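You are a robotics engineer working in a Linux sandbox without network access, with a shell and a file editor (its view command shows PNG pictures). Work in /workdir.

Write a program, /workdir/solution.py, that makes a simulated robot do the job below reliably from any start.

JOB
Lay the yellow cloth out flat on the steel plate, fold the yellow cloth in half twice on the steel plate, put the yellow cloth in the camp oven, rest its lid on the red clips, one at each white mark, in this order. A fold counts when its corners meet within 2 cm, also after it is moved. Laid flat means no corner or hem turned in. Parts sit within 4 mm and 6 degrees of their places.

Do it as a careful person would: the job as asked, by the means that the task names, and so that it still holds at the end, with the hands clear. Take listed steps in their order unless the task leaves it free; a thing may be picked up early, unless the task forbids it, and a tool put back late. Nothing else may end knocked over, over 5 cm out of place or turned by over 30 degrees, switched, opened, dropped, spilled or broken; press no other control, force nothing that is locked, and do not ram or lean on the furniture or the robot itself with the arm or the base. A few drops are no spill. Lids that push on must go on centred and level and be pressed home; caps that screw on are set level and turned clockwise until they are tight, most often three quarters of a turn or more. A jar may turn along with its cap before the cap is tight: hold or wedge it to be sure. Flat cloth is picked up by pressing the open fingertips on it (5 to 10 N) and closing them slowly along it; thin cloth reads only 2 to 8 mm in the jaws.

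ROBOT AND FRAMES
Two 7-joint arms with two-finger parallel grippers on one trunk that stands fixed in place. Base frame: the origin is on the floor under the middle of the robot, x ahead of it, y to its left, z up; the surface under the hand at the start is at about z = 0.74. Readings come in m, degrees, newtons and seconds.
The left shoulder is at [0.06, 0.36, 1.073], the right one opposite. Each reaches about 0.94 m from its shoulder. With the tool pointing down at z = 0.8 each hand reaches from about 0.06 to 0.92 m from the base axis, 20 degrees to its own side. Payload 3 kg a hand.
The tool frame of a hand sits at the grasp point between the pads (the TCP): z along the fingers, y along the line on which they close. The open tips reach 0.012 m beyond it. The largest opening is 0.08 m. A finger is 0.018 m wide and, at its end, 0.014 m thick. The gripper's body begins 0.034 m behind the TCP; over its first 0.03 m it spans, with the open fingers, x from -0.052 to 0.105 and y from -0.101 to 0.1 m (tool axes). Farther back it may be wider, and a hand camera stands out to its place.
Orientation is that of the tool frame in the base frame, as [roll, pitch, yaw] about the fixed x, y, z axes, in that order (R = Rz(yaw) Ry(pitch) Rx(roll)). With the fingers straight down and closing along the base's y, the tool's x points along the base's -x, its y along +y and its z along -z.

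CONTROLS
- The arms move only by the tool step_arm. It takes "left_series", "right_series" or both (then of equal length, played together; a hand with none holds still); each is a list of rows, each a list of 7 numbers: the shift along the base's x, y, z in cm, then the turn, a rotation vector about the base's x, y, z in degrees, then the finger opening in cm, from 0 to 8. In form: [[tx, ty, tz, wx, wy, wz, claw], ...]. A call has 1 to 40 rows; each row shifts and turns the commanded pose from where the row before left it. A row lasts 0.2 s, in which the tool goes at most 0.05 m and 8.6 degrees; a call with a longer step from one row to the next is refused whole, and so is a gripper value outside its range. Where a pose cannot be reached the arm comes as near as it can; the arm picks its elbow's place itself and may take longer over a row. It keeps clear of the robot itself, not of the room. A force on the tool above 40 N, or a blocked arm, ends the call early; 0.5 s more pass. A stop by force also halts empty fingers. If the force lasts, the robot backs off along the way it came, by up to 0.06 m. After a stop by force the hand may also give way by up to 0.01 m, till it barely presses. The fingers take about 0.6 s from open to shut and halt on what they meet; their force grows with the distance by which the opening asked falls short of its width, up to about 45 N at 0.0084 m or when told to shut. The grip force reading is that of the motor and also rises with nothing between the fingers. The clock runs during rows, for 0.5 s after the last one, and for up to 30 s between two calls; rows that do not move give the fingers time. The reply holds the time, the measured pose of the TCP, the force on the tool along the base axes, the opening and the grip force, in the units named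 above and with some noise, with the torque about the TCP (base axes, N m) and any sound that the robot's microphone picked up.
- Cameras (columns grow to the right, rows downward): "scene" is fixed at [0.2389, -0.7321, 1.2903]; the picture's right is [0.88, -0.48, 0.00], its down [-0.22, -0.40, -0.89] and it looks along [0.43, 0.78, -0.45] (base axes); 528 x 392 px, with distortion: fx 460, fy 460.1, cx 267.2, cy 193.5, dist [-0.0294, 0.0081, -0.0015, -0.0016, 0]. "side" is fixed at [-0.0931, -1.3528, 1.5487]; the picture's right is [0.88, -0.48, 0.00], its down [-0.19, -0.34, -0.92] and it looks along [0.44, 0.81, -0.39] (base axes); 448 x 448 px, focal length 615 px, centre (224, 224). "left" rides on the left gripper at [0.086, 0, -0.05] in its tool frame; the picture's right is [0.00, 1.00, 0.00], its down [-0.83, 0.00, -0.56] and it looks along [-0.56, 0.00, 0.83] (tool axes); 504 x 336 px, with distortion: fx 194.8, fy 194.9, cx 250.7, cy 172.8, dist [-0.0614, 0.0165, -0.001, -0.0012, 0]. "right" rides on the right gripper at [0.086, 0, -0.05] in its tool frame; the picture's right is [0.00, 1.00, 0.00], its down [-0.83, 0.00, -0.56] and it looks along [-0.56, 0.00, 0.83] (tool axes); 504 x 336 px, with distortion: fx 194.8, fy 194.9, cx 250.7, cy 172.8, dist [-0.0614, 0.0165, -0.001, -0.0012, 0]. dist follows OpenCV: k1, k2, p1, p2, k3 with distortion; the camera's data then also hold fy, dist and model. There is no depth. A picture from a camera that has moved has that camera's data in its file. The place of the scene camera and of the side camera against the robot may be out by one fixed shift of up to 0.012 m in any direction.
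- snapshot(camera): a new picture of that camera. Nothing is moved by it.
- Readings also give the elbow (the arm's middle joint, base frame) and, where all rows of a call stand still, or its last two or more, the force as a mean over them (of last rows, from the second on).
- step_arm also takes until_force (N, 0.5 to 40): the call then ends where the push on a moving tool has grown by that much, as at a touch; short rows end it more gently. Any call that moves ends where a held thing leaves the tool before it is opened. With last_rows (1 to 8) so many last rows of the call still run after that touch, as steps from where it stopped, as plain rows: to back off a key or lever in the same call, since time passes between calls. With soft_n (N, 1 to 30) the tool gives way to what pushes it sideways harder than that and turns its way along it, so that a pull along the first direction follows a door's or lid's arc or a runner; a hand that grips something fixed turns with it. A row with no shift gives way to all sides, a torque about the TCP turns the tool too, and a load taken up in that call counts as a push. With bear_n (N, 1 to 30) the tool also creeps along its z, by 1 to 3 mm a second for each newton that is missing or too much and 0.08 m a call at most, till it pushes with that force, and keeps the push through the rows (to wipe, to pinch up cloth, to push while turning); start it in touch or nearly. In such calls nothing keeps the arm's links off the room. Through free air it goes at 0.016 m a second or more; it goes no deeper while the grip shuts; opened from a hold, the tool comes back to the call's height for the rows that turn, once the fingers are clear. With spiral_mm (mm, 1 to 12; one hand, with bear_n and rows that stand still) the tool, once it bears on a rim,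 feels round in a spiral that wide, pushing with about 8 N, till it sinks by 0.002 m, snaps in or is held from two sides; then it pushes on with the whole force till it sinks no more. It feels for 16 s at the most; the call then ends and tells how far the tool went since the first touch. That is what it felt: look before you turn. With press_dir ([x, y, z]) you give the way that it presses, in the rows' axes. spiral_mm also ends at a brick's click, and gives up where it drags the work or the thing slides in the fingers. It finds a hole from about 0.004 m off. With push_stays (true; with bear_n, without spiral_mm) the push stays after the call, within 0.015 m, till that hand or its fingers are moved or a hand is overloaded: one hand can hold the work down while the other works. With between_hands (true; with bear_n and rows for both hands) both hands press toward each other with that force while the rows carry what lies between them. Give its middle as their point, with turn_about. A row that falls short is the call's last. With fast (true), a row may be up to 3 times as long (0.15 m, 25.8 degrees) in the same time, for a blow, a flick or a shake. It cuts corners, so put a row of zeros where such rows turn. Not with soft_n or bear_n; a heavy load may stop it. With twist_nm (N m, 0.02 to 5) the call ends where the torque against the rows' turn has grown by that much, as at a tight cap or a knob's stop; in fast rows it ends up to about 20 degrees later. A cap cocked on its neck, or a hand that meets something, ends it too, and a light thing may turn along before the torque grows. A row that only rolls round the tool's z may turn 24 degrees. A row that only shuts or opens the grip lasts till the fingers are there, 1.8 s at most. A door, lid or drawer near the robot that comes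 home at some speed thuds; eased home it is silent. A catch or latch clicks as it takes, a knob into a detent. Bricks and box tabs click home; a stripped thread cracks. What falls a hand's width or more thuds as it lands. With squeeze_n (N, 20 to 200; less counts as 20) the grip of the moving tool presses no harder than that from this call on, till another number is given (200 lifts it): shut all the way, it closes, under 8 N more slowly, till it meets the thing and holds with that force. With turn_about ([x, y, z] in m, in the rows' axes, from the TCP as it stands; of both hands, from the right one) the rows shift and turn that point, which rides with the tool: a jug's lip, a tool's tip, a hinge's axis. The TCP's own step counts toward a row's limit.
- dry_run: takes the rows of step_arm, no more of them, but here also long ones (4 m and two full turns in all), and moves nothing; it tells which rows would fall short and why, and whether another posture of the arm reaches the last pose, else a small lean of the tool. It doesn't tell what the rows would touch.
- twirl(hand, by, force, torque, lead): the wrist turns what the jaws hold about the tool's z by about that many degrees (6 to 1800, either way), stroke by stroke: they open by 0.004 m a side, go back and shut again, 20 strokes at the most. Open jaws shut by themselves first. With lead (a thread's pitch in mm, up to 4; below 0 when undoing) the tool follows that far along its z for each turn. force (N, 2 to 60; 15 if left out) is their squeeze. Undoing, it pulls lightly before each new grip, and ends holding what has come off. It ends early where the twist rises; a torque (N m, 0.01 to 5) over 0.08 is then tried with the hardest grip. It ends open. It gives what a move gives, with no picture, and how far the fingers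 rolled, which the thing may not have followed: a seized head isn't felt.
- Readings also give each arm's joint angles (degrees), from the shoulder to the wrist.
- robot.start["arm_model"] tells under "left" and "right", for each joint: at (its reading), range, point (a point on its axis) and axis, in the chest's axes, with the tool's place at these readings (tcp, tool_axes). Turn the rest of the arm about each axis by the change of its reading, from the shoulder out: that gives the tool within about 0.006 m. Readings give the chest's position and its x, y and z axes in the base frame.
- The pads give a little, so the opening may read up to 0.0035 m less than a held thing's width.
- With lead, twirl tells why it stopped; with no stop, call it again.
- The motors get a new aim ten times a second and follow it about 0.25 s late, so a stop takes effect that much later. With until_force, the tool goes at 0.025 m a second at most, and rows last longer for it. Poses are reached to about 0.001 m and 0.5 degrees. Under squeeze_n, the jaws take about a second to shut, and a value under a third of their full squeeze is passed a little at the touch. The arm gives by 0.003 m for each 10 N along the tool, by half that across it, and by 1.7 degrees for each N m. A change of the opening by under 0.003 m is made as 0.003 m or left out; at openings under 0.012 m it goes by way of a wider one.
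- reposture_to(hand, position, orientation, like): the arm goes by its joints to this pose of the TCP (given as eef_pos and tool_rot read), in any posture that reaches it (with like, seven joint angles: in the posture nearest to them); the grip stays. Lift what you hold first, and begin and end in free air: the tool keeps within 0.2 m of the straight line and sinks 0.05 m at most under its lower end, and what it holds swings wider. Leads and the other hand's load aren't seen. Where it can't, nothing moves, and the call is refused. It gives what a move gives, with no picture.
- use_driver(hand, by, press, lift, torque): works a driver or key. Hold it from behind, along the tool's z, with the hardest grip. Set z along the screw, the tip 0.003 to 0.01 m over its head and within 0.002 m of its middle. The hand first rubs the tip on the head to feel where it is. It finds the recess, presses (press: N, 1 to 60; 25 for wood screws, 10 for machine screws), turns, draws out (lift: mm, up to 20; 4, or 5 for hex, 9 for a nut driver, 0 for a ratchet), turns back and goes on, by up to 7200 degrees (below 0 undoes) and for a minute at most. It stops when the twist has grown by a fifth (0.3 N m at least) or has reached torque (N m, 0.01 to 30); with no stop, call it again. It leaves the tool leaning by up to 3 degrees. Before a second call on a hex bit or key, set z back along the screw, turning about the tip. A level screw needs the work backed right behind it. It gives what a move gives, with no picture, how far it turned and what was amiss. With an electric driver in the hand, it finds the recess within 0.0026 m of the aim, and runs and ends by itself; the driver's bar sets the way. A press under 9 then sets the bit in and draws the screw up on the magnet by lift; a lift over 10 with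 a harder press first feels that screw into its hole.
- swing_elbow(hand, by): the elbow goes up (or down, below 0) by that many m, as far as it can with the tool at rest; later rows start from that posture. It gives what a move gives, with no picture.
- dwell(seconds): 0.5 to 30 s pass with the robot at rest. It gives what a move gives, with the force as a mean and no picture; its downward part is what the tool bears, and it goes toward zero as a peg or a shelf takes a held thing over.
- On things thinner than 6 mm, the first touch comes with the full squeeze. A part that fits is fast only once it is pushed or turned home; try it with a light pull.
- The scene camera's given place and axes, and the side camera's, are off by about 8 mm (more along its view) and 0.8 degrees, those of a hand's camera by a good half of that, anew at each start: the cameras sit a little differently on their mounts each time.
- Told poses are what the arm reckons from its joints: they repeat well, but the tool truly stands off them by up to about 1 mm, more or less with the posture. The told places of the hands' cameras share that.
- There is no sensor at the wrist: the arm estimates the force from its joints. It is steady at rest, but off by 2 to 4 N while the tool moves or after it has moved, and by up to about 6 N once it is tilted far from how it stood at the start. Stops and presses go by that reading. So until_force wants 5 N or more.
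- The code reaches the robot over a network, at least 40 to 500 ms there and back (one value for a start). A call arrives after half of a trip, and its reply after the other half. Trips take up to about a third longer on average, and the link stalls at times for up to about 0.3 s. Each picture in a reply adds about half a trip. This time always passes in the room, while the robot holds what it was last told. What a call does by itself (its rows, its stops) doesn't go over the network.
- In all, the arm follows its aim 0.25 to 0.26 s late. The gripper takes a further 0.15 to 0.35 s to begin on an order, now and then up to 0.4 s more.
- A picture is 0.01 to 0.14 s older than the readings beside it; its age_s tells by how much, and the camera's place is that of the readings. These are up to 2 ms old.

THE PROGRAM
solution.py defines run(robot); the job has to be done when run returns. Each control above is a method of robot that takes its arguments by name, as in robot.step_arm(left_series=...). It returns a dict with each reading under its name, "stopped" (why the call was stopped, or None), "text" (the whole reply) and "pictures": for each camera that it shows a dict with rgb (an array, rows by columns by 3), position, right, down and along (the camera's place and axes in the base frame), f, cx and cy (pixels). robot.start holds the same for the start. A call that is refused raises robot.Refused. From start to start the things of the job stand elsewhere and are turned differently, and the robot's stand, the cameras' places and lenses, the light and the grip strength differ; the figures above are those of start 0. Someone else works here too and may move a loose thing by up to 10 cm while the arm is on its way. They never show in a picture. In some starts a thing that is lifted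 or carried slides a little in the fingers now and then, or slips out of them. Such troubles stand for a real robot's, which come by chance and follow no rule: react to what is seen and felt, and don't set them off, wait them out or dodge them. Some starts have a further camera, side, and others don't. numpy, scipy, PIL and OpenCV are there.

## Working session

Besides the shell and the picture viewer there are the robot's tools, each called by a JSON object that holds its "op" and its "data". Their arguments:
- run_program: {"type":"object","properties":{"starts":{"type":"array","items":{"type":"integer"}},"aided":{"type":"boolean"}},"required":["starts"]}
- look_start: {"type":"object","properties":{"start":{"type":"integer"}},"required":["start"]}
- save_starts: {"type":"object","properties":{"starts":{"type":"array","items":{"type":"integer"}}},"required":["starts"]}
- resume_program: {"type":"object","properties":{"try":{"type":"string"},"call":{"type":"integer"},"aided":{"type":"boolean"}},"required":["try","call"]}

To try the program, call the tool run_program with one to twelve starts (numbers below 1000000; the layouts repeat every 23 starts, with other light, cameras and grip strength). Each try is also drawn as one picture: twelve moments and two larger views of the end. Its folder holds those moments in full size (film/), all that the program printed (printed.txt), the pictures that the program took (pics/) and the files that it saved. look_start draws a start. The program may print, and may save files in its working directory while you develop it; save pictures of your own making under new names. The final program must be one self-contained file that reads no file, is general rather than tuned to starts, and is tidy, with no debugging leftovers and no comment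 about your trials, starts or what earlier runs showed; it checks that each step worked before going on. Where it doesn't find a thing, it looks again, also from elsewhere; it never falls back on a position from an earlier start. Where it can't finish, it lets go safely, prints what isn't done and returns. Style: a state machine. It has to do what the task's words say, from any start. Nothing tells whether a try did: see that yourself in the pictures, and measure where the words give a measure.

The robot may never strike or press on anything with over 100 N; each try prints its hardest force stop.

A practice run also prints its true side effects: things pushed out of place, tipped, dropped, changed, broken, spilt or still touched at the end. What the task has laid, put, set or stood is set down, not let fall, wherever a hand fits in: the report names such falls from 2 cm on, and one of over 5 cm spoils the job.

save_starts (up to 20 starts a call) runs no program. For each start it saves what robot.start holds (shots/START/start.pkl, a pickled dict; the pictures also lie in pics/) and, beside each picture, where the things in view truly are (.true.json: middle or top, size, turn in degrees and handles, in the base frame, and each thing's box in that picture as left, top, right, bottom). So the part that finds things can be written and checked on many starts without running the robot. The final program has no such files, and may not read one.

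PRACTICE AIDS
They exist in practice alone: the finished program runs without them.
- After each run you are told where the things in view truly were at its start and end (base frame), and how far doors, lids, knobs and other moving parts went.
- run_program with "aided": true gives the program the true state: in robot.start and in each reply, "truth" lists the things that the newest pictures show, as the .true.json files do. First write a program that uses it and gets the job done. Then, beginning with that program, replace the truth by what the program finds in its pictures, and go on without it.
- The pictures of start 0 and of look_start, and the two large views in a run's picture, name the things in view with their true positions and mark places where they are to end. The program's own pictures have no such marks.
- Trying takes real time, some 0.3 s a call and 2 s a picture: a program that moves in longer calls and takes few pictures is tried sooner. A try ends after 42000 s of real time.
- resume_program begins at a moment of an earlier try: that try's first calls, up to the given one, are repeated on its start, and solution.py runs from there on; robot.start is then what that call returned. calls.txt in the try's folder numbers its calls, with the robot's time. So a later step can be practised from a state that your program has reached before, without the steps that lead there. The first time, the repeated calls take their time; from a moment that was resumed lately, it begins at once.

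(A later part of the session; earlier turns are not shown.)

```bash
cd /workdir/dev; cat src/10_base.py src/20_view.py src/30_plate.py
```

```text
"""Store a camp oven: spread and fold the cloth, put it in the oven, set the clips, rest the lid on them.

The job is a state machine (class Job). Everything is found in the pictures of the two hand
cameras, which are first calibrated on the edges of the steel plate. Lengths are in metres,
angles in degrees, finger openings in centimetres, all in the base frame.
"""
from collections import Counter
from contextlib import suppress
from dataclasses import dataclass
from itertools import product

import cv2
import numpy as np
from scipy import ndimage
from scipy.optimize import least_squares
from scipy.spatial.transform import Rotation

HANDS = ('left', 'right')
SIDE = {'left': 1, 'right': -1}
SHOULDER = {hand: np.array([0.06, 0.36 * SIDE[hand]]) for hand in HANDS}
SURFACE_Z = 0.74                # rough height of the table, refined by the calibration
PLUMB_REACH = 0.78              # from a shoulder, with the fingers straight down
TIP = 0.012                     # fingertips beyond the TCP
UP = np.array([0.0, 0.0, 1.0])


class Trouble(Exception):
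    """A step did not work out."""


class Slipped(Trouble):
    """A hand lost what it held."""


class Unreachable(Trouble):
    """An arm fell short of a pose."""


# ---------------------------------------------------------------- geometry

def unit(angle):
    return np.array([np.cos(np.radians(angle)), np.sin(np.radians(angle))])


def heading(v):
    return float(np.degrees(np.arctan2(v[1], v[0])))


def wrap(angle, period=360.0):
    return (angle + period / 2) % period - period / 2


def length(v):
    return float(np.linalg.norm(v))


def at(xy, z):
    """Points in the plane, given a height."""
    xy = np.asarray(xy, float)[..., :2]
    return np.concatenate([xy, np.broadcast_to(np.asarray(z, float)[..., None], xy.shape[:-1] + (1,))], -1)


def ring(centre, radius, angles):
    """Points at these headings round a centre."""
    return centre + np.asarray(radius)[..., None] * np.moveaxis(unit(np.asarray(angles)), 0, -1)


def spin(axis, angle):
    return Rotation.from_rotvec(np.asarray(axis, float) * angle, degrees=True).as_matrix()


def tipped(toward, angle):
    """The turn that swings downward fingers toward a heading."""
    return spin(at(unit(toward - 90), 0), angle)


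def tool(yaw=0.0, lean=0.0):
    """Fingers down with the camera on the side opposite to yaw; lean swings the fingers toward yaw."""
    return tipped(yaw, lean) @ spin(UP, yaw) @ np.diag([-1.0, 1.0, -1.0])


def fit_line(points):
    """Middle and direction of the line through points."""
    middle = points.mean(0)
    return middle, np.linalg.svd(points - middle, full_matrices=False)[2][0]


def crossing(a, u, b, v):
    """Where the lines a + s u and b + t v meet."""
    return a + u * np.linalg.solve(np.array([u, -v]).T, b - a)[0]


def disc(radius):
    return cv2.getStructuringElement(cv2.MORPH_ELLIPSE, (2 * radius + 1, 2 * radius + 1))


def box_corners(x, y, z):
    return np.array([[a, b, c] for a in x for b in y for c in z])


# ---------------------------------------------------------------- pictures

GREEN, WARM, LIGHT = range(3)


class View:
    """A hand camera's picture, as log colours against those of the table top.

    The channels are GREEN (green over red and blue), WARM (red over blue) and LIGHT. Pixels
    that show the hand itself are NaN. Where little of the table shows, its colour is the one given.
    """

    def __init__(self, picture, tcp, axes, opening, mount, table=None):
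        self.told_place = np.array(picture['position'], float)
        self.told_axes = np.array([picture['right'], picture['down'], picture['along']], float).T
        self.focal = np.array([picture['f'], picture.get('fy', picture['f'])], float)
        self.centre = np.array([picture['cx'], picture['cy']], float)
        self.dist = np.array(picture.get('dist', np.zeros(5)), float)
        self.remount(mount)
        r, g, b = np.moveaxis(np.log(picture['rgb'].astype(np.float32) + 4), 2, 0)
        self.colours = np.dstack([g - (r + b) / 2, r - b, (r + g + b) / 3])
        self.colours[self._hand_mask(tcp, axes, opening)] = np.nan
        self.table = self._table_colour(table)
        self.colours -= self.table

    def remount(self, mount):
        """Correct the told camera pose by a shift and a turn in the camera's own axes."""
        self.place = self.told_place + self.told_axes @ mount[:3]
        self.axes = self.told_axes @ Rotation.from_rotvec(mount[3:], degrees=True).as_matrix()

    def _hand_mask(self, tcp, axes, opening):
        mask = np.zeros(self.colours.shape[:2], np.uint8)
        for side in (-1, 1):
            span = side * (opening / 2 + np.array([-0.004, 0.021]))
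            finger = box_corners((-0.013, 0.013), span, (-0.036, TIP + 0.003))
            cv2.fillConvexPoly(mask, cv2.convexHull(self.project(tcp + finger @ axes.T).astype(np.int32)), 1)
        mask[int(self.project(tcp + axes @ [0.036, 0, -0.027])[1]):] = 1
        return mask > 0

    def _table_colour(self, last):
        smooth = cv2.blur(self.colours, (5, 5)).reshape(-1, 3)
        green = smooth[(smooth[:, GREEN] > 0.07) & (np.abs(smooth[:, WARM]) < 0.22) & (smooth[:, LIGHT] > 3.6)]
        if len(green) < 6000 and last is not None:
            return last
        if len(green) < 1500:
            raise Trouble('the table top is not in the picture')
        rough = np.median(green, axis=0)
        return np.median(green[np.abs(green[:, WARM] - rough[WARM]) < 0.05], axis=0)

    def project(self, points):
        q = (np.asarray(points, float) - self.place) @ self.axes
        depth = np.maximum(q[..., 2], 1e-3)
        x, y = q[..., 0] / depth, q[..., 1] / depth
        r2 = np.minimum(x * x + y * y, 4.0)
        k1, k2, p1, p2, k3 = self.dist
        gain = 1 + r2 * (k1 + r2 * (k2 + r2 * k3))
        flat = np.stack([x * gain + 2 * p1 * x * y + p2 * (r2 + 2 * x * x),
                         y * gain + 2 * p2 * x * y + p1 * (r2 + 2 * y * y)], -1)
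        return np.clip(flat * self.focal + self.centre, -3000, 3000)

    def rays(self, pixels):
        """Lines of sight in the camera's own axes."""
        flat = (np.asarray(pixels, float).reshape(-1, 1, 2) - self.centre) / self.focal
        stop = (cv2.TERM_CRITERIA_COUNT, 30, 0)
        return at(cv2.undistortPointsIter(flat, np.eye(3), self.dist, None, None, stop)[:, 0], 1.0)

    def drop(self, rays, z):
        """Where lines of sight meet the height z."""
        ways = rays @ self.axes.T
        return (self.place + ways * ((z - self.place[2]) / ways[:, 2])[:, None])[:, :2]

    def sample(self, points):
        """The colours seen at points in space."""
        pixels = self.project(points).astype(np.float32)
        grid = pixels.reshape(-1, pixels.shape[-2], 2)
        seen = cv2.remap(self.colours, grid, None, cv2.INTER_LINEAR, borderValue=(np.nan,) * 3)
        return seen.reshape(pixels.shape[:-1] + (3,))


class Plan:
    """A view redrawn as a square map of one height; rows run along y, columns along x."""

    def __init__(self, view, centre, reach, z, step):
        self.step, self.z = step, z
        self.origin = np.asarray(centre, float)[:2] - reach
        ticks = np.arange(int(2 * reach / step) + 1)
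        self.xy = self.points(np.dstack(np.meshgrid(ticks, ticks)))
        self.colours = view.sample(at(self.xy, z))

    def points(self, cells):
        return self.origin + self.step * np.asarray(cells, float)

    def read(self, layer, points):
        """The values of a layer of this map at points."""
        cells = (np.asarray(points) - self.origin) / self.step
        return ndimage.map_coordinates(layer.astype(np.float32), [cells[..., 1], cells[..., 0]], order=1)


def find_step(view, points, normals, z, reach, level):
    """Trace an edge: near each point, where level(colours) passes from below 0 to above 0 along the normal.

    Returns the places found and which of the points they belong to.
    """
    offsets = np.arange(-reach - 0.004, reach + 0.0041, 0.0005)
    levels = level(view.sample(at(points[:, None] + normals[..., None, :] * offsets[:, None], z)))
    levels = np.clip(levels, -1, 1)
    span = 8
    sums = np.cumsum(np.nan_to_num(levels), 1) / span
    after, before = sums[:, 2 * span:] - sums[:, span:-span], sums[:, span:-span] - sums[:, :-2 * span]
    best = np.argmax(after - before, 1)
    rows = np.arange(len(points))
    window = levels[rows[:, None], best[:, None] + np.arange(1, 2 * span + 1)]
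    good = (window[:, :3].mean(1) < -0.5) & (window[:, -3:].mean(1) > 0.5) & np.isfinite(window).all(1)
    low, high = window[:, :3].mean(1, keepdims=True), window[:, -3:].mean(1, keepdims=True)
    share = ((window - low) / np.maximum(high - low, 1e-3)).mean(1)
    shift = offsets[best] + 0.00025 + 0.008 * (1 - share)
    return (points + normals * shift[:, None])[good], good


# ---------------------------------------------------------------- the plate and the cameras' mounts

def greenness(colours):
    """About 1 on the table top, about -1 on bare steel, NaN on anything coloured."""
    level = 1 + colours[..., GREEN] / 0.052
    return np.where(np.abs(colours[..., WARM]) < 0.12, level, np.nan)


@dataclass
class Plate:
    """The steel plate; its own axes u and v run away from the robot and to the left."""
    centre: np.ndarray
    yaw: float
    half: np.ndarray
    z: float
    brink: float                # u of the table's near edge

    def point(self, u, v):
        return self.centre + u * unit(self.yaw) + v * unit(self.yaw + 90)

    def local(self, xy):
        return (np.asarray(xy)[..., :2] - self.centre) @ np.array([unit(self.yaw), unit(self.yaw + 90)]).T

    def sides(self):
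        """Outward normal, distance from the middle and half length of each side."""
        return [(unit(self.yaw + 90 * k), self.half[k % 2], self.half[1 - k % 2]) for k in range(4)]


def find_plate(views):
    """The grey rectangle in the green top, from the straight colour steps in all the views."""
    middle, step, bins = np.array([0.75, 0.0]), 0.004, 400
    places, slopes = [], []
    for view in views:
        plan = Plan(view, middle, 0.55, SURFACE_Z, step)
        level = cv2.GaussianBlur(np.clip(greenness(plan.colours), -1, 1), (3, 3), 0)
        slope = np.nan_to_num(np.dstack(np.gradient(level)[::-1]))
        steep = np.linalg.norm(slope, axis=2) > 0.25
        places.append(plan.xy[steep] - middle)
        slopes.append(slope[steep])
    places, slopes = np.vstack(places), np.vstack(slopes)
    ticks = (np.arange(bins) - bins / 2 + 0.5) * step
    widths = ticks[None, :] - ticks[:, None]

    def profile(angle):
        rise = slopes @ unit(angle)
        square = np.abs(rise) > 0.95 * np.linalg.norm(slopes, axis=1)
        cells = (places @ unit(angle) / step + bins / 2).astype(int)
        return ndimage.gaussian_filter1d(np.bincount(cells[square], rise[square], bins), 1.0)

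    def span(angle):
        rise = profile(angle)
        score = np.sqrt(np.outer(np.maximum(-rise, 0), np.maximum(rise, 0))) * ((widths > 0.29) & (widths < 0.5))
        low, high = np.unravel_index(np.argmax(score), score.shape)
        return score[low, high], ticks[low], ticks[high]

    yaw = max(np.arange(-30.0, 30.1), key=lambda a: span(a)[0] + span(a + 90)[0])
    (deep, near, far), (wide, right, left) = span(yaw), span(yaw + 90)
    if min(deep, wide) < 8:
        raise Trouble('the steel plate is not in sight')
    brink = ticks[np.argmax(profile(yaw) * (ticks < near))]
    centre = middle + unit(yaw) * (near + far) / 2 + unit(yaw + 90) * (right + left) / 2
    return Plate(centre, yaw, np.array([far - near, left - right]) / 2, SURFACE_Z, brink - (near + far) / 2)


def calibrate(views, plate):
    """Fit both cameras' mounts and the plate so that all views agree on the plate's edges."""
    def unpack(x):
        mounts = {'left': x[0:6], 'right': x[6:12]}
        for hand in HANDS:
            for view in views[hand]:
                view.remount(mounts[hand])
        return mounts, Plate(x[12:14], x[14], x[15:17], x[17], plate.brink)

    def misfit(x):
        sides = unpack(x)[1].sides()
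        parts = [x[:12] / np.tile([0.005] * 3 + [0.5] * 3, 2), [(x[17] - SURFACE_Z) / 0.004]]
        for view, k, rays in traces:
            gaps = (view.drop(rays, x[17]) - x[12:14]) @ sides[k][0] - sides[k][1]
            parts.append(gaps / 0.002)
        return np.concatenate(parts)

    x = np.r_[np.zeros(12), plate.centre, plate.yaw, plate.half, plate.z]
    for reach in (0.02, 0.004):
        guess, traces = unpack(x)[1], []
        for view in views['left'] + views['right']:
            for k, (normal, distance, half) in enumerate(guess.sides()):
                along = np.linspace(-0.92, 0.92, 30)[:, None] * half * np.array([-normal[1], normal[0]])
                found, _ = find_step(view, guess.centre + normal * distance + along, normal, guess.z, reach, greenness)
                if len(found) >= 5:
                    traces.append((view, k, view.rays(view.project(at(found, guess.z)))))
        if len(traces) < 12:
            raise Trouble('too few edges of the steel plate are in sight')
        x = least_squares(misfit, x, loss='soft_l1', f_scale=0.5, x_scale='jac').x
    if np.median(np.abs(misfit(x)[13:])) > 0.5:
        raise Trouble('the views of the steel plate disagree')
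    return unpack(x)


def find_brink(views, plate):
    """The u of the table's near edge, traced in calibrated views."""
    line = plate.point(plate.brink, 0) + np.linspace(-0.3, 0.3, 120)[:, None] * unit(plate.yaw + 90)
    found = np.vstack([find_step(view, line, unit(plate.yaw), plate.z, 0.016, greenness)[0] for view in views])
    LOGRIM('brink', len(found))
    if len(found) < 15:
        raise Trouble('the edge of the table is not in sight')
    return float(np.median(plate.local(found)[:, 0]))
```

```bash
cd /workdir/dev; cat src/80_job.py
```

```text
# ---------------------------------------------------------------- the job

# Poses (x, y, z, yaw, lean) from which each hand looks over the table, with its camera turned to several sides
SURVEY = {'left': [(0.66, 0.40, 1.00, 0, -10), (0.70, 0.12, 0.96, 0, -20), (0.72, 0.10, 0.92, -90, 0), (0.74, 0.24, 0.97, -179, -20)],
          'right': [(0.66, -0.22, 1.00, 0, -10), (0.68, 0.03, 0.96, 0, -10), (0.70, 0.05, 0.92, 90, 0), (0.66, -0.02, 0.97, 179, -25)]}
# Places (u, v) beside the plate over which a hand searches its own half of the table
VANTAGES = ((0.08, 0.35), (-0.05, 0.47), (0.12, 0.15), (-0.08, 0.2), (0.0, 0.0))
HANDY = 0.755                   # the oven's distance from the right shoulder at which all of its rim is in easy reach
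STEPS = ('lay the cloth out flat', 'fold it once', 'fold it again', 'put it in the oven', 'set the clips', 'rest the lid on them')


class Job:
    """The state machine. Each state is a method that does one thing and returns the next state."""

    def __init__(self, robot):
        self.arms = Arms(robot)
        self.plate = self.laundry = self.fitter = None
        self.done = 0               # how many of the STEPS
        self.visits = Counter()
        self.cloth = self.box = self.cloth_place = self.last_lay = None
        self.oven = self.oven_start = self.rail = self.lid_place = None
        self.grip = self.mark = self.clip_home = None

    def run(self):
        state = self.survey
        while state and self.visits[state.__name__] < LIMITS.get(state.__name__, 8):
            self.visits[state.__name__] += 1
            try:
                TAG[0] = state.__name__
                state = state()
            except Trouble as trouble:
                LOGFAIL(state)
                print(f'{state.__name__}: {trouble}')
                state = self.recovery(state)
        self.finish()

    def recovery(self, state):
        """The state from which to go on after trouble in this one."""
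        if self.laundry is None:
            return self.survey
        if state == self.find_things:
            return state
        if self.done < 4:
            self.laundry.put_down()
            return self.offer if state == self.stow and self.visits['stow'] % 3 else self.inspect
        if self.done < 5:
            return self.check_clips
        return self.rescue_lid

    def finish(self):
        if self.laundry:
            with suppress(Trouble):
                if self.done < 4:
                    self.laundry.put_down()
                self.arms.rise(HANDS, self.plate.z + 0.19)
                self.arms.move({hand: self.laundry.aside(hand) for hand in HANDS})
        print('Not done: ' + ', '.join(STEPS[self.done:]) if self.done < len(STEPS) else 'The job is done.')

    # ---- finding things

    def tour(self):
        """Views of the table from both hands."""
        arms, views = self.arms, {hand: [] for hand in HANDS}
        arms.rise(HANDS, SURFACE_Z + 0.15)
        park = {hand: Pose(np.array([0.55, 0.05 + 0.3 * SIDE[hand], 1.0]), tool(0), 8) for hand in HANDS}
        (arms.travel if self.plate else arms.move)(park)
        for hand in HANDS[::-1]:
            for x, y, z, yaw, lean in SURVEY[hand]:
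                arms.move({hand: Pose((x, y, z), tool(yaw, lean))}, {hand: Pose()})
                views[hand].append(arms.look(hand))
            arms.move({hand: park[hand]})
        return views

    def search(self, see, hands, last):
        """What see(hand, place) finds at its last known place, or else from one vantage after another."""
        tries = [] if last is None else [(min(hands, key=lambda hand: length(last - SHOULDER[hand])), last)]
        for hand, place in tries + [(hand, self.plate.point(u, v * SIDE[hand])) for hand in hands for u, v in VANTAGES]:
            other = HANDS[hand == 'left']
            if length(self.arms.tcp(other) - self.laundry.aside(other).place) > 0.03:
                self.arms.rise((other,), self.plate.z + 0.19)
                self.arms.move({other: self.laundry.aside(other)})
            with suppress(Trouble):
                return see(hand, place)
        raise Trouble('it is not to be found')

    def see_oven(self, back=0.055):
        last = self.oven
        self.oven, view = self.search(lambda _, place: self.fitter.see_oven(place, last and last.yaw, back), ('right',), last and last.centre)
        return view

    def spot_cloth(self, views):
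        sights = []
        for view in views['left'] + views['right']:
            with suppress(Trouble):
                sights.append(Cloth(view, self.plate.point(0.08, 0), 0.62, self.plate))
        if not sights:
            raise Trouble('the cloth is not on the table')
        self.cloth_place = max(sights, key=lambda cloth: (cloth.whole, cloth.area)).centre

    def spot_rail(self, views):
        """Where the clips stand on their rail."""
        z = self.plate.z + RAIL_TOP + CLIP_BACK
        clips = max((find_clips(view, self.plate.centre, 0.6, z) for view in views['right']), key=len)
        clips = [clip for clip in clips if not self.oven or length(clip.place - self.oven.centre) > RIM + 0.03]
        if not clips:
            raise Trouble('no clip is in sight')
        self.rail = np.median([clip.place for clip in clips], 0)
        return clips

    def survey(self):
        views = self.tour()
        self.arms.mounts, plate = calibrate(views, find_plate(views['left'] + views['right']))
        plate.brink = find_brink(views['left'] + views['right'], plate)
        self.plate, self.views = plate, views
        self.laundry, self.fitter = Laundry(self.arms, plate), Fitter(self.arms, plate)
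        return self.find_things

    def find_things(self):
        views, self.views = self.views or self.tour(), None
        self.spot_cloth(views)
        self.see_oven()
        self.laundry.obstacles = [(self.oven.centre, RIM + 0.025)] + [(clip.place, 0.035) for clip in self.spot_rail(views)]
        return self.inspect

    # ---- the cloth

    def inspect(self):
        """Look at the cloth and choose what it needs next."""
        plate, laundry = self.plate, self.laundry
        try:
            self.cloth = laundry.see(self.cloth_place)
            if not self.cloth.whole:
                self.cloth = laundry.see(self.cloth.centre)
        except Trouble:
            return self.find_things
        self.box = box = self.cloth.box()
        on_plate = np.abs(plate.local(self.cloth.centre)).max() < plate.half.min() - 0.02
        self.cloth_place = None if on_plate else self.cloth.centre
        LOGBOX(self)
        if self.done >= 2 and box.fits(CLOTH / 2 + 0.003, CLOTH / 2 + 0.003, 0.013):
            self.done = 3
            return self.draw_oven if self.oven_start is None else self.offer
        if self.done in (1, 2) and box.fits(CLOTH, CLOTH / 2, 0.013) and box.size[0] < box.size[1]:
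            self.done = 2
            return self.fold_again
        self.done = int(on_plate and box.fits(CLOTH, CLOTH, 0.0125))
        if self.done:
            square = length(box.centre - plate.point(*FLAT_HOME)) < 0.02 and abs(wrap(box.yaw - plate.yaw, 90)) < 5
            return self.fold_once if square else self.smooth
        if self.last_lay == 'out' and self.cloth.area > 0.85 * CLOTH ** 2:
            return self.smooth
        return self.spread if on_plate else self.hang

    def hang(self):
        """Draw the cloth out by one point."""
        def fit(grip):
            u = self.plate.local(grip[0])[0]
            return length(grip[0] - SHOULDER['left']) < PLUMB_REACH and u > self.plate.brink + 0.03

        grips = sorted(self.cloth.single_grips(), key=fit, reverse=True)
        missed, self.last_lay = self.visits['missed'], None
        self.visits['missed'] += 1
        self.laundry.hang_by_one(*grips[missed % len(grips)])
        self.visits['missed'], self.cloth_place = 0, None
        return self.inspect

    def spread(self):
        """Take the best hem that faces the robot with both hands and spread the cloth from it."""
        laundry, cloth = self.laundry, self.cloth

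        def facing(grips):
            return abs(wrap(grips.yaw - self.plate.yaw + 20))

        options = [grips for grips in cloth.hem_grips() if facing(grips) < 95]
        grips = max(options, key=lambda g: g.worth + 0.03 * laundry.can_take(g) - 0.0002 * facing(g), default=None)
        if grips is None:
            return self.hang
        if not laundry.can_take(grips):
            way = laundry.way_to_take(cloth, grips)
            if way is None or self.visits['slid'] >= 2:
                self.visits['slid'] = 0
                return self.hang
            self.visits['slid'] += 1
            OUT.append('s%.0f/%.0f' % (1000 * length(way[0]), way[1]))
            laundry.slide(cloth.centre, cloth.centre + way[0], way[1])
            return self.inspect
        last, self.last_lay, self.visits['slid'] = self.last_lay, None, 0
        spacing = laundry.take_hem(grips)
        if last != 'smoothed' and spacing > (0.125 if last == 'drawn' else 0.155):
            laundry.lay_out(spacing, grips.overhang(spacing))
            self.last_lay = 'out'
        else:
            laundry.draw_over_edge(spacing, grips.overhang(spacing))
            self.last_lay = 'drawn'
        OUT.append(self.last_lay + '%.0f' % (1000 * spacing))
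        return self.inspect

    def smooth(self):
        """Slide the cloth to its place on the plate; going away from the robot, this also turns out what is tucked under."""
        plate, box = self.plate, self.box
        u = FLAT_HOME[0] if self.done else max(FLAT_HOME[0], plate.local(box.centre)[0] + 0.045)
        goal, turn = plate.point(u, FLAT_HOME[1]), wrap(plate.yaw - box.yaw, 90)
        lead = 0.025 * unit(heading(goal - box.centre))
        self.last_lay = 'smoothed'
        OUT.append('sm')
        self.laundry.slide(box.centre + lead, goal + spin(UP, turn)[:2, :2] @ lead, turn)
        return self.inspect

    def fold_once(self):
        self.last_lay = None
        self.laundry.fold_square(self.box)
        return self.inspect

    def fold_again(self):
        self.laundry.fold_strip(self.box)
        return self.inspect

    def offer(self):
        """Push the folded cloth back till its open end stands out over the table's edge."""
        plate, depth = self.plate, self.box.size[0]
        overhang = 0.028 + 0.006 * (self.visits['stow'] % 3)
        cloth = self.cloth or self.laundry.see()
        self.cloth = None
        outline = plate.local(cloth.outline)
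        self.stack_v = (outline[:, 1].min() + outline[:, 1].max()) / 2
        crease = np.percentile(outline[:, 0], 88) - BLUR
        if crease < plate.brink - overhang + depth + 0.006:
            return self.stow
        self.laundry.push_back(crease, self.stack_v, plate.brink - overhang + depth)
        return self.offer

    def stow(self):
        self.laundry.take_overhang(self.stack_v - 0.01)
        self.laundry.lay_in(self.oven)
        return self.check_stowed

    def check_stowed(self):
        view = self.see_oven(back=0)
        self.cloth = Cloth(view, self.oven.centre, 0.16, self.plate, self.plate.z + OVEN_FLOOR + 0.003)
        self.box = self.cloth.box()
        LOGBOX(self)
        self.done = 4
        return self.check_clips

    # ---- the oven and the clips

    def draw_oven(self):
        """Draw the oven a little toward the right arm, if the far marks are not in easy reach."""
        self.see_oven()
        oven, arm = self.oven, self.oven.centre - SHOULDER['right']
        turn = np.clip(wrap(heading(arm) + 34 - oven.yaw, 72), -20, 0)
        shift = np.clip(max(length(arm) - HANDY, 0.1 * np.radians(-turn)), 0, max(0.04, length(arm) - HANDY - 0.02))
        self.oven_start = oven
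        if shift > 0.008:
            self.fitter.draw_oven(oven, -shift * unit(heading(arm)), turn)
            self.oven = Oven(oven.centre - shift * unit(heading(arm)), oven.yaw + turn)
            self.see_oven()
        return self.inspect if self.done < 4 else self.check_clips

    def check_clips(self):
        """Look which marks still lack a clip, and choose the farthest."""
        view = self.see_oven()
        oven = self.oven
        seen = find_clips(view, oven.centre, RIM + 0.03, self.plate.z + RIM_TOP + CLIP_BACK)
        bare = [mark for mark in oven.marks if all(length(clip.place - ring(oven.centre, RIM, mark)) > 0.02 for clip in seen)]
        if not bare:
            self.done = 5
            return self.fetch_lid
        self.mark = max(bare, key=lambda mark: unit(mark)[0])
        if self.arms.holds('right'):
            return self.set_clip
        return self.draw_oven if length(oven.centre - SHOULDER['right']) > HANDY + 0.035 else self.take_clip

    def take_clip(self):
        z = self.plate.z + RAIL_TOP

        def see(hand, place):
            view = self.fitter.look_down(hand, place, z + 0.175, opening=8)
            return self.spot_rail({hand: [view]})

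        clips = self.search(see, ('right',), self.rail)
        clip = min(clips, key=lambda clip: clip.place[1])
        toward = wrap(clip.yaw + 90, 180)
        self.grip = self.fitter.take_clip(clip, z, toward)
        return self.check_clips

    def set_clip(self):
        fitter, seat, toward = self.fitter, self.plate.z + RIM_TOP, self.fitter.facing(self.oven, self.mark)
        place = fitter.see_mark(self.oven, self.mark)
        for _ in range(3):
            fitter.set_clip(place, seat, toward, self.grip)
            clip = fitter.see_clip(Clip(place, self.mark + 90, CLIP), seat + CLIP_BACK, toward)
            OUT[-1] += '/%.1f' % (1000 * length(clip.place - place))
            if length(clip.place - place) < 0.003:
                return self.take_clip if self.visits['set_clip'] < 5 else self.check_clips
            self.grip = fitter.take_clip(clip, seat, toward)
        raise Trouble('the clip does not stay at its mark')

    # ---- the lid

    def handover(self):
        """A free place on the plate that both hands reach."""
        def cost(place):
            crowding = max(0.0, RIM + LID + 0.04 - length(place - self.oven.centre))
            return 10 * crowding + 10 * max(0.0, length(place - SHOULDER['right']) - PLUMB_REACH + 0.01) + length(place - self.plate.centre)

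        return min((self.plate.point(u, v) for u, v in product(np.arange(-0.15, 0, 0.01), np.arange(-0.03, 0.12, 0.01))), key=cost)

    def fetch_lid(self):
        """Bring the lid within reach of the right hand."""
        fitter, z = self.fitter, self.plate.z
        lid = self.search(lambda hand, place: fitter.see_lid(hand, place, z), HANDS, self.lid_place)
        self.lid_place, goal = lid.centre, self.handover()
        if length(lid.centre - SHOULDER['right']) < PLUMB_REACH + 0.005:
            return self.rest_lid
        if length(lid.centre - SHOULDER['left']) > PLUMB_REACH + 0.005:
            self.lid_place = next(p for p in np.linspace(lid.centre, goal, 50) if length(p - SHOULDER['left']) < PLUMB_REACH - 0.008)
            fitter.draw_lid(lid, self.lid_place)
            return self.fetch_lid
        self.move_lid('left', lid, Lid(goal, self.plate.yaw + 90, z))
        return self.rest_lid

    def move_lid(self, hand, lid, goal):
        try:
            self.fitter.take_lid(hand, lid)
            short = self.fitter.carry_lid(hand, goal)
            OUT.append('dz%.0f' % (1000 * short))
            if abs(short) > 0.0045:
                raise Trouble('the lid does not come down on its seat')
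        finally:
            self.lid_place = self.arms.tcp(hand)[:2]
        self.fitter.leave_lid(hand)

    def rest_lid(self):
        self.see_oven(back=0)
        lid = self.fitter.see_lid('right', self.lid_place, self.plate.z)
        if length(lid.centre - SHOULDER['right']) > PLUMB_REACH + 0.005:
            return self.fetch_lid
        self.move_lid('right', lid, Lid(self.oven.centre, self.oven.yaw, self.plate.z + LID_SEAT))
        return self.check_lid

    def check_lid(self):
        seat = Lid(self.oven.centre, self.oven.yaw, self.plate.z + LID_SEAT)
        lid = self.fitter.see_lid('right', seat.centre, seat.z)
        LOGLID(self, lid, seat)
        if length(lid.centre - seat.centre) > 0.003 or abs(wrap(lid.yaw - seat.yaw, 180)) > 4:
            self.move_lid('right', lid, seat)
            return self.check_lid
        self.done = 6
        return None

    def rescue_lid(self):
        """After trouble with the lid: set it down on the plate, wherever it is, and check the clips again."""
        arms, fitter, z = self.arms, self.fitter, self.plate.z
        free = Lid(self.handover(), self.plate.yaw + 90, z)
        for hand in HANDS:
            if arms.holds(hand):
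                fitter.carry_lid(hand, free)
                fitter.leave_lid(hand)
                self.lid_place = free.centre
        arms.work(HANDS, [5, 5])
        arms.rise(HANDS, z + 0.19)
        if self.lid_place is not None and length(self.lid_place - self.oven.centre) < RIM / 2:
            self.move_lid('right', fitter.see_lid('right', self.lid_place, z + LID_SEAT + 0.004), free)
        self.done = 4
        return self.check_clips


FLAT_HOME = (-0.012, 0.03)
LIMITS = dict(survey=3, find_things=5, inspect=45, spread=30, smooth=15, hang=12, offer=15, check_clips=30, take_clip=12, set_clip=14)


def run(robot):
    Job(robot).run()
```

```bash
cd /workdir/dev; cat src/40_cloth.py src/50_oven.py
```

```text
# ---------------------------------------------------------------- the cloth

CLOTH = 0.273                   # side of the square cloth
CHECK = CLOTH / 10              # period of its gingham
GRIP_DEPTH = 0.026              # how far inside a hem the TCP is set down for a pinch
BLUR = 0.003                    # how far the outline seen lies outside the true one
CLOSEST = 0.086                 # least spacing of the two hands


@dataclass
class Hem:
    """A straight piece of hem that lies open; the cloth is on the left of the way from start to end."""
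    start: np.ndarray
    end: np.ndarray
    shade: int                  # 1 where the outermost stripe is yellow, -1 where it is white
    leg_at_start: float = 0.0   # length of the hem that it meets in a corner, if any
    leg_at_end: float = 0.0

    @property
    def span(self):
        return length(self.end - self.start)

    @property
    def along(self):
        return (self.end - self.start) / self.span

    @property
    def inward(self):
        return np.array([-self.along[1], self.along[0]])


@dataclass
class Grips:
    """Two pinch points on one hem, the left one first when the hem faces the robot."""
    points: list
    margins: np.ndarray         # from each to the end of what is seen of the hem
    corners: np.ndarray         # whether that end is a corner of the cloth
    worth: float                # their spacing, less what had to be given up in safe distance

    @property
    def yaw(self):
        return heading(self.points[0] - self.points[1]) - 90

    @property
    def spacing(self):
        return length(self.points[0] - self.points[1])

    @property
    def middle(self):
        return (self.points[0] + self.points[1]) / 2

    def moved(self, pivot, shift, turn):
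        points = [pivot + shift + spin(UP, turn)[:2, :2] @ (point - pivot) for point in self.points]
        return Grips(points, self.margins, self.corners, self.worth)

    def overhang(self, spacing):
        """How far the middle of the whole hem lies to the left of the middle between the hands."""
        hidden = CLOTH - spacing - self.margins.sum()
        return (self.margins[0] - self.margins[1] + hidden * (int(self.corners[1]) - int(self.corners[0]))) / 2


@dataclass
class Box:
    """The rectangle that the outline follows; sides and corners count from the far one, leftward."""
    centre: np.ndarray
    yaw: float
    size: np.ndarray            # along yaw and across it
    side_gaps: np.ndarray       # how far the outline strays from each side
    corner_gaps: np.ndarray     # how far it keeps from each corner

    def fits(self, long, short, play):
        """Whether the outline is a clean rectangle with these sides."""
        return max(np.abs(np.sort(self.size) - (short, long)).max(), self.side_gaps.max(), self.corner_gaps.max()) < play

    def corner(self, k):
        signs = np.array([(1, 1), (-1, 1), (-1, -1), (1, -1)][k])
        return self.centre + (signs * self.size / 2) @ np.array([unit(self.yaw), unit(self.yaw + 90)])


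class Cloth:
    """The cloth as one view shows it: its outline and the hems along that outline."""

    def __init__(self, view, centre, reach, plate, z=None):
        self.plan = Plan(view, centre, reach, (z or plate.z) + 0.001, 0.001)
        colours = cv2.GaussianBlur(self.plan.colours, (0, 0), 0.8)
        self.warm = np.nan_to_num(colours[..., WARM])
        not_red = colours[..., GREEN] > -0.3
        yellow = cv2.morphologyEx(np.uint8((self.warm > 0.78) & not_red), cv2.MORPH_OPEN, disc(1))
        on_table = plate.local(self.plan.xy)[..., 0] > plate.brink + 0.007
        mask = np.uint8((self.warm > 0.1) & not_red & on_table) & cv2.dilate(yellow, disc(25))
        mask = cv2.morphologyEx(cv2.morphologyEx(mask, cv2.MORPH_OPEN, disc(2)), cv2.MORPH_CLOSE, disc(10))
        labels, _ = ndimage.label(mask)
        counts = np.bincount(labels[yellow > 0], minlength=2)[1:]
        if counts.max() < 600:
            raise Trouble('the cloth is not in sight')
        self.mask = ndimage.binary_fill_holes(labels == 1 + np.argmax(counts))
        blind = np.pad(np.isnan(colours[..., WARM]), 1, constant_values=True)
        self.whole = not (cv2.dilate(np.uint8(blind), disc(3))[1:-1, 1:-1] & self.mask).any()
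        self.area = self.mask.sum() * self.plan.step ** 2
        self.centre = self.plan.xy[self.mask].mean(0)
        contour = max(cv2.findContours(np.uint8(self.mask), cv2.RETR_EXTERNAL, cv2.CHAIN_APPROX_NONE)[0], key=len)
        self.outline = self.plan.points(contour[::1 if cv2.contourArea(contour, oriented=True) > 0 else -1, 0])

    def box(self):
        (x, y), size, yaw = cv2.minAreaRect(np.float32(1000 * self.outline))
        size = np.array(size[::1 if abs(wrap(yaw, 180)) <= 45 else -1]) / 1000
        centre, yaw = np.array([x, y]) / 1000, wrap(yaw, 90)
        for _ in range(3):
            offsets, slopes, gaps = [], [], []
            for k in range(4):
                out, along = ((self.outline - centre) @ unit(yaw + 90 * (k + j)) for j in (0, 1))
                side = (out > 0) & (np.abs(along) < size[1 - k % 2] / 2 - 0.022)
                if side.sum() < 10:
                    return Box(centre, yaw, size, np.ones(4), np.ones(4))
                out, along = out[side], along[side]
                offsets.append(np.percentile(out, 65))
                gaps.append(np.abs(out - offsets[-1]).max())
                slopes.append((np.polyfit(along, out, 1)[0], np.ptp(along) ** 2 / (np.std(out) + 0.001)))
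            offsets, slopes = np.array(offsets), np.array(slopes)
            centre = centre + (offsets[:2] - offsets[2:]) / 2 @ np.array([unit(yaw), unit(yaw + 90)])
            size = offsets[:2] + offsets[2:]
            yaw -= np.degrees(np.average(slopes[:, 0], weights=slopes[:, 1]))
        box = Box(centre, yaw, size - 2 * BLUR, np.array(gaps), None)
        box.corner_gaps = np.array([0 if self.covers(box.corner(k)) else np.linalg.norm(self.outline - box.corner(k), axis=1).min()
                                    for k in range(4)])
        return box

    def _straight_stretches(self):
        """Evenly spaced points along each nearly straight stretch of the outline, and the way inward from it."""
        smooth = np.float32(1000 * ndimage.gaussian_filter1d(self.outline, 2.5, axis=0, mode='wrap'))
        bends = sorted(np.argmin(np.abs(smooth - p).sum(1)) for p in cv2.approxPolyDP(smooth, 3.5, True))
        for first, last in zip(bends, bends[1:] + [bends[0] + len(smooth)]):
            points = np.take(self.outline, np.arange(first, last + 1), axis=0, mode='wrap')
            if length(points[-1] - points[0]) > 0.02:
                middle, along = fit_line(points)
                along *= np.sign(along @ (points[-1] - points[0]))
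                inward = np.array([-along[1], along[0]])
                ticks = np.arange((points[0] - middle) @ along, (points[-1] - middle) @ along, 0.001)
                bow = np.polyfit((points - middle) @ along, (points - middle) @ inward, 2 if len(ticks) > 80 else 1)
                yield middle + ticks[:, None] * along + np.polyval(bow, ticks)[:, None] * inward, inward

    def hems(self, checks=2):
        """Hems, in order round the outline: behind them so many checks run parallel, beginning with a whole stripe."""
        depths = 0.004 + np.arange(27 * checks) * CHECK / 27
        pieces = []
        for line, inward in self._straight_stretches():
            warm = self.plan.read(self.warm, line[:, None] + depths[:, None] * inward)
            waves = (warm * np.exp(-2j * np.pi * (depths / CHECK - 0.25))).reshape(-1, checks, 27).mean(2)
            waves = ndimage.uniform_filter1d(waves, 27, axis=0, mode='reflect')
            runs = []
            for shade, blur in ((1, 0.0026), (-1, 0.0013)):
                depth = blur - np.angle(shade * waves * np.exp(2j * np.pi * blur / CHECK)) * CHECK / (2 * np.pi)
                good = ((np.abs(depth - blur) < 0.0033) & (np.abs(waves) > 0.06)).all(1)
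                for run, in ndimage.find_objects(ndimage.label(good)[0]):
                    if run.stop - run.start >= 18:
                        ends = line[[run.start, run.stop - 1]] + depth[run, 0].mean() * inward
                        runs.append((run.start, Hem(ends[0], ends[1], shade)))
            pieces += [hem for _, hem in sorted(runs, key=lambda run: run[0])]
        return join_hems(pieces)

    def covers(self, point):
        return self.plan.read(self.mask, np.array([point]))[0] > 0.5

    def single_grips(self):
        """Pinch points for one hand, each with the way inward: near corners first, then on hems, then on the bare outline."""
        def worth(hem):
            leg = max(hem.leg_at_start, hem.leg_at_end)
            return hem.span + 0.2 * (leg > 0) + 0.5 * leg

        for hem in sorted(self.hems(1), key=worth, reverse=True):
            along = 0.04 if hem.leg_at_start else hem.span - 0.04 if hem.leg_at_end else hem.span / 2
            yield hem.start + along * hem.along + GRIP_DEPTH * hem.inward, hem.inward
        for point in self.outline[::len(self.outline) // 6]:
            inward = unit(heading(self.centre - point))
            yield point + GRIP_DEPTH * inward, inward

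    def hem_grips(self):
        """For each hem, pleated or not, that is open far enough: where two hands can pinch one layer of it."""
        hems = self.hems()
        for k, first in enumerate(hems):
            last = None
            for hem in hems[k:] + hems[:k]:
                if last and not (hem.shade == last.shade and length(hem.start - last.end) < 0.07
                                 and abs(wrap(heading(hem.along) - heading(first.along))) < 30):
                    break
                last = hem
                span, legs = length(last.end - first.start), np.array([first.leg_at_start, last.leg_at_end])
                corners = (legs > 0.06) & ((legs == legs.max()) | (span > CLOTH - 0.02))
                ends = ((first.start, first.along, first.inward), (last.end, -last.along, last.inward))
                wanted, least = np.array([(0.04, 0.033) if corner else
                                          (0.016, 0.012) if self.covers(end - 0.025 * along + 0.012 * inward) else
                                          (0.032, 0.025) for corner, (end, along, inward) in zip(corners, ends)]).T
                share = max(0.0, (CLOSEST + wanted.sum() - span) / (wanted - least).sum())
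                if share <= 1:
                    margins = wanted + share * (least - wanted)
                    points = [end + m * along + GRIP_DEPTH * inward for m, (end, along, inward) in zip(margins, ends)]
                    yield Grips(points, margins, corners, span - wanted.sum())


def join_hems(hems):
    """Join pieces that are in line with each other, and mark the corners where two hems meet."""
    def meeting(a, b):
        return length(b.start - a.end), wrap(heading(b.along) - heading(a.along))

    k = 0
    while len(hems) > 1 and k < len(hems):
        a, b = hems[k - 1], hems[k]
        gap, turn = meeting(a, b)
        if gap < 0.035 and abs(turn) < 16 and a.shade == b.shade and abs((b.start - a.end) @ a.inward) < 0.007:
            a.end = b.end
            del hems[k]
        else:
            k += 1
    for a, b in zip(hems, hems[1:] + hems[:1]):
        gap, turn = meeting(a, b)
        if gap < 0.045 and abs(turn - 90) < 18:
            a.end = b.start = crossing(a.start, a.along, b.start, b.along)
            a.leg_at_end, b.leg_at_start = b.span, a.span
    return [hem for hem in hems if hem.span > 0.025]


# ---------------------------------------------------------------- the oven, its clips and its lid

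RIM = 0.128                     # radius of the middle of the oven's wall
WALL = 0.004
MARK = 0.034                    # how far a white mark runs down the wall
RIM_TOP = 0.092                 # heights above the table
LUG_TOP = 0.07
RAIL_TOP = 0.025
OVEN_FLOOR = 0.026
LID_SEAT = 0.089                # of the lid's underside, when it rests on the clips
CLIP = np.array([0.020, 0.013])
CLIP_BACK = 0.005               # how far a clip stands above what it sits on
LID = 0.136                     # the lid's radius, and heights above its underside
LID_TOP = 0.010
LID_EDGE = 0.025
HANDLE = 0.046


@dataclass
class Oven:
    centre: np.ndarray
    yaw: float                  # heading of the white mark at right angles to the lugs; the lid's handle belongs along it

    @property
    def marks(self):
        return self.yaw + 72.0 * np.arange(5)


@dataclass
class Clip:
    place: np.ndarray
    yaw: float                  # of its length
    size: np.ndarray


@dataclass
class Lid:
    centre: np.ndarray
    yaw: float                  # of its handle
    z: float                    # of its underside


def vote_circle(view, around, reach, radius, z):
    """The likeliest centre of a circle that is darker within than without."""
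    step = 0.002
    plan = Plan(view, around, reach + radius + 0.01, z, step)
    slope = np.nan_to_num(np.dstack(np.gradient(cv2.GaussianBlur(plan.colours[..., LIGHT], (5, 5), 0.9))[::-1]))
    slope /= np.maximum(np.linalg.norm(slope, axis=2, keepdims=True), 0.06)
    ticks = np.arange(-int(radius / step) - 3, int(radius / step) + 4) * step
    spokes = np.dstack(np.meshgrid(ticks, ticks))
    radii = np.maximum(np.linalg.norm(spokes, axis=2, keepdims=True), step)
    band = np.exp(-((radii - radius) / 0.002) ** 2)
    kernel = np.float32(spokes / radii * band / band.sum())
    score = sum(cv2.filter2D(slope[..., k], -1, kernel[..., k], borderType=cv2.BORDER_CONSTANT) for k in (0, 1))
    score[np.linalg.norm(plan.xy - around, axis=2) > reach] = -1
    return plan.xy[np.unravel_index(np.argmax(score), score.shape)]


def find_rim(view, around, reach, radius, z):
    """Centre and radius of a round edge, where a dark inner wall meets its light top; None if there is none."""
    centre = vote_circle(view, around, reach, radius, z)
    angles, offsets = np.arange(0, 360, 1.5), np.arange(-0.005, 0.0051, 0.00025)
    light = view.sample(at(ring(centre, radius + offsets, angles[:, None]), z))[..., LIGHT]
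    rise = ndimage.gaussian_filter1d(np.exp(light), 3, axis=1, order=1)
    good = np.isfinite(rise).all(1) & (np.nan_to_num(rise).max(1) > 0.005)
    rise = rise[good]
    peak = np.maximum(rise - 0.6 * rise.max(1, keepdims=True), 0) * (np.abs(offsets - offsets[np.argmax(rise, 1), None]) < 0.002)
    points = ring(centre, radius + peak @ offsets / peak.sum(1), angles[good])
    if len(points) < 50:
        return None

    def gaps(x):
        return np.linalg.norm(points - x[:2], axis=1) - x[2]

    x = least_squares(gaps, np.r_[centre, radius], loss='cauchy', f_scale=0.0007).x
    LOGRIM(len(points), np.mean(np.abs(gaps(x)) < 0.0015), x[2] - radius)
    return (x[:2], x[2]) if np.mean(np.abs(gaps(x)) < 0.0015) > 0.55 and abs(x[2] - radius) < 0.005 else None


def find_marks(view, centre, top):
    """Headings of the five white marks, from their lower ends inside the wall."""
    angles = np.arange(0, 360, 0.25)
    depths = np.linspace(MARK - 0.012, MARK - 0.003, 6)
    light = np.mean([view.sample(at(ring(centre, RIM - WALL / 2, angles), top - depth))[:, LIGHT] for depth in depths], 0)
    light[unit(angles).T @ (view.place[:2] - centre) > RIM - 0.025] = np.nan
    flanks = np.maximum(np.roll(light, 18), np.roll(light, -18))
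    stripe = ndimage.uniform_filter1d(np.nan_to_num(np.clip(light - flanks, 0, 1)), 15, mode='wrap').reshape(5, -1)
    best = np.argmax(stripe.sum(0))
    if (stripe[:, best] > 0.15).sum() < 2:
        raise Trouble('the white marks are not in sight')
    return Oven(centre, angles[best]).marks


def find_oven(view, around, z, yaw=None):
    """The oven from above. A lug tells which mark is which, unless a rough yaw is given."""
    rim = find_rim(view, around, 0.16, RIM - WALL / 2, z + RIM_TOP)
    if rim is None:
        raise Trouble('the oven is not in sight')
    centre = rim[0]
    marks = find_marks(view, centre, z + RIM_TOP)
    if yaw is not None:
        return Oven(centre, min(marks, key=lambda mark: abs(wrap(mark - yaw))))

    def lug(angle):
        if unit(angle) @ (view.place[:2] - centre) < 0.03:
            return 0.0
        spots = ring(centre, RIM + 0.015, angle + np.array([[-8, -4, 0, 4, 8], [15, 16, 17, 18, 19], [-15, -16, -17, -18, -19]]))
        on, *beside = view.sample(at(spots, z + LUG_TOP)).mean(1) * (4, 0, 1)
        return np.nan_to_num(min(length(on - other) for other in beside))

    lugs = [max(lug(mark - 90), lug(mark + 90)) for mark in marks]
    LOGRIM('lug', *sorted(lugs)[-2:])
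    if max(lugs) < 0.15:
        raise Trouble('no lug of the oven is in sight')
    return Oven(centre, marks[np.argmax(lugs)])


def spot_mark(view, around, mark, top):
    """The middle of the rim at a mark, from a camera just inside the wall, which sees the mark as a small patch."""
    step, middle = 0.0002, top - MARK / 2
    ticks = np.arange(-75, 76) * step
    grid = around + ticks[:, None, None] * unit(mark) + ticks[:, None] * unit(mark + 90)
    light = np.nan_to_num(view.sample(at(grid, middle))[..., LIGHT])
    deep = abs((around - view.place[:2]) @ unit(mark)) * MARK / (view.place[2] - middle)
    patch, flank = (ndimage.uniform_filter(light, (2 * int(deep / step / 2) + 1, wide)) for wide in (39, 13))
    patch = ndimage.gaussian_filter(patch - (np.roll(flank, 30, 1) + np.roll(flank, -30, 1)) / 2, 2)[40:-40, 40:-40]
    best = np.unravel_index(np.argmax(patch), patch.shape)
    LOGRIM('patch', patch[best])
    if patch[best] < 0.15:
        raise Trouble('the white mark is not where it was')
    return grid[40:-40, 40:-40][best] + (WALL / 2 + 0.0002) * unit(mark)


def find_clips(view, around, reach, z):
    """The red things whose tops are at the height z, the nearest to around first."""
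    plan = Plan(view, around, reach, z, 0.00025 if reach < 0.05 else 0.001)
    labels, count = ndimage.label((plan.colours[..., GREEN] < -0.36) & (plan.colours[..., WARM] > 0.5))
    clips = []
    for k in range(count):
        points = plan.xy[labels == k + 1]
        if 0.4 < len(points) * plan.step ** 2 / CLIP.prod() < 4:
            middle, along = fit_line(points)
            size = np.sqrt(12) * np.std((points - middle) @ np.array([along, [-along[1], along[0]]]).T, axis=0)
            clips.append(Clip(middle, heading(along), size))
    return sorted(clips, key=lambda clip: length(clip.place - around))


def find_lid(view, around, z):
    """The lid from above, its underside taken to be at the height z."""
    rim = find_rim(view, around, 0.17, LID - WALL, z + LID_EDGE)
    if rim is None:
        raise Trouble('the lid is not in sight')
    ticks = np.arange(-0.02, 0.0201, 0.0005)

    def bar(yaw):
        grid = rim[0] + 0.5 * ticks[:, None, None] * unit(yaw + 90) + ticks[:, None] * unit(yaw)
        return np.nansum(np.diff(view.sample(at(grid, z + HANDLE))[..., LIGHT].mean(1)) ** 2)

    yaws = np.arange(-90.0, 90)
    bars = ndimage.gaussian_filter1d([bar(yaw) for yaw in yaws], 1.5, mode='wrap')
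    if bars.max() <= 5 * np.median(bars):
        raise Trouble('the handle of the lid is not in sight')
    return Lid(rim[0], yaws[np.argmax(bars)], z)
```

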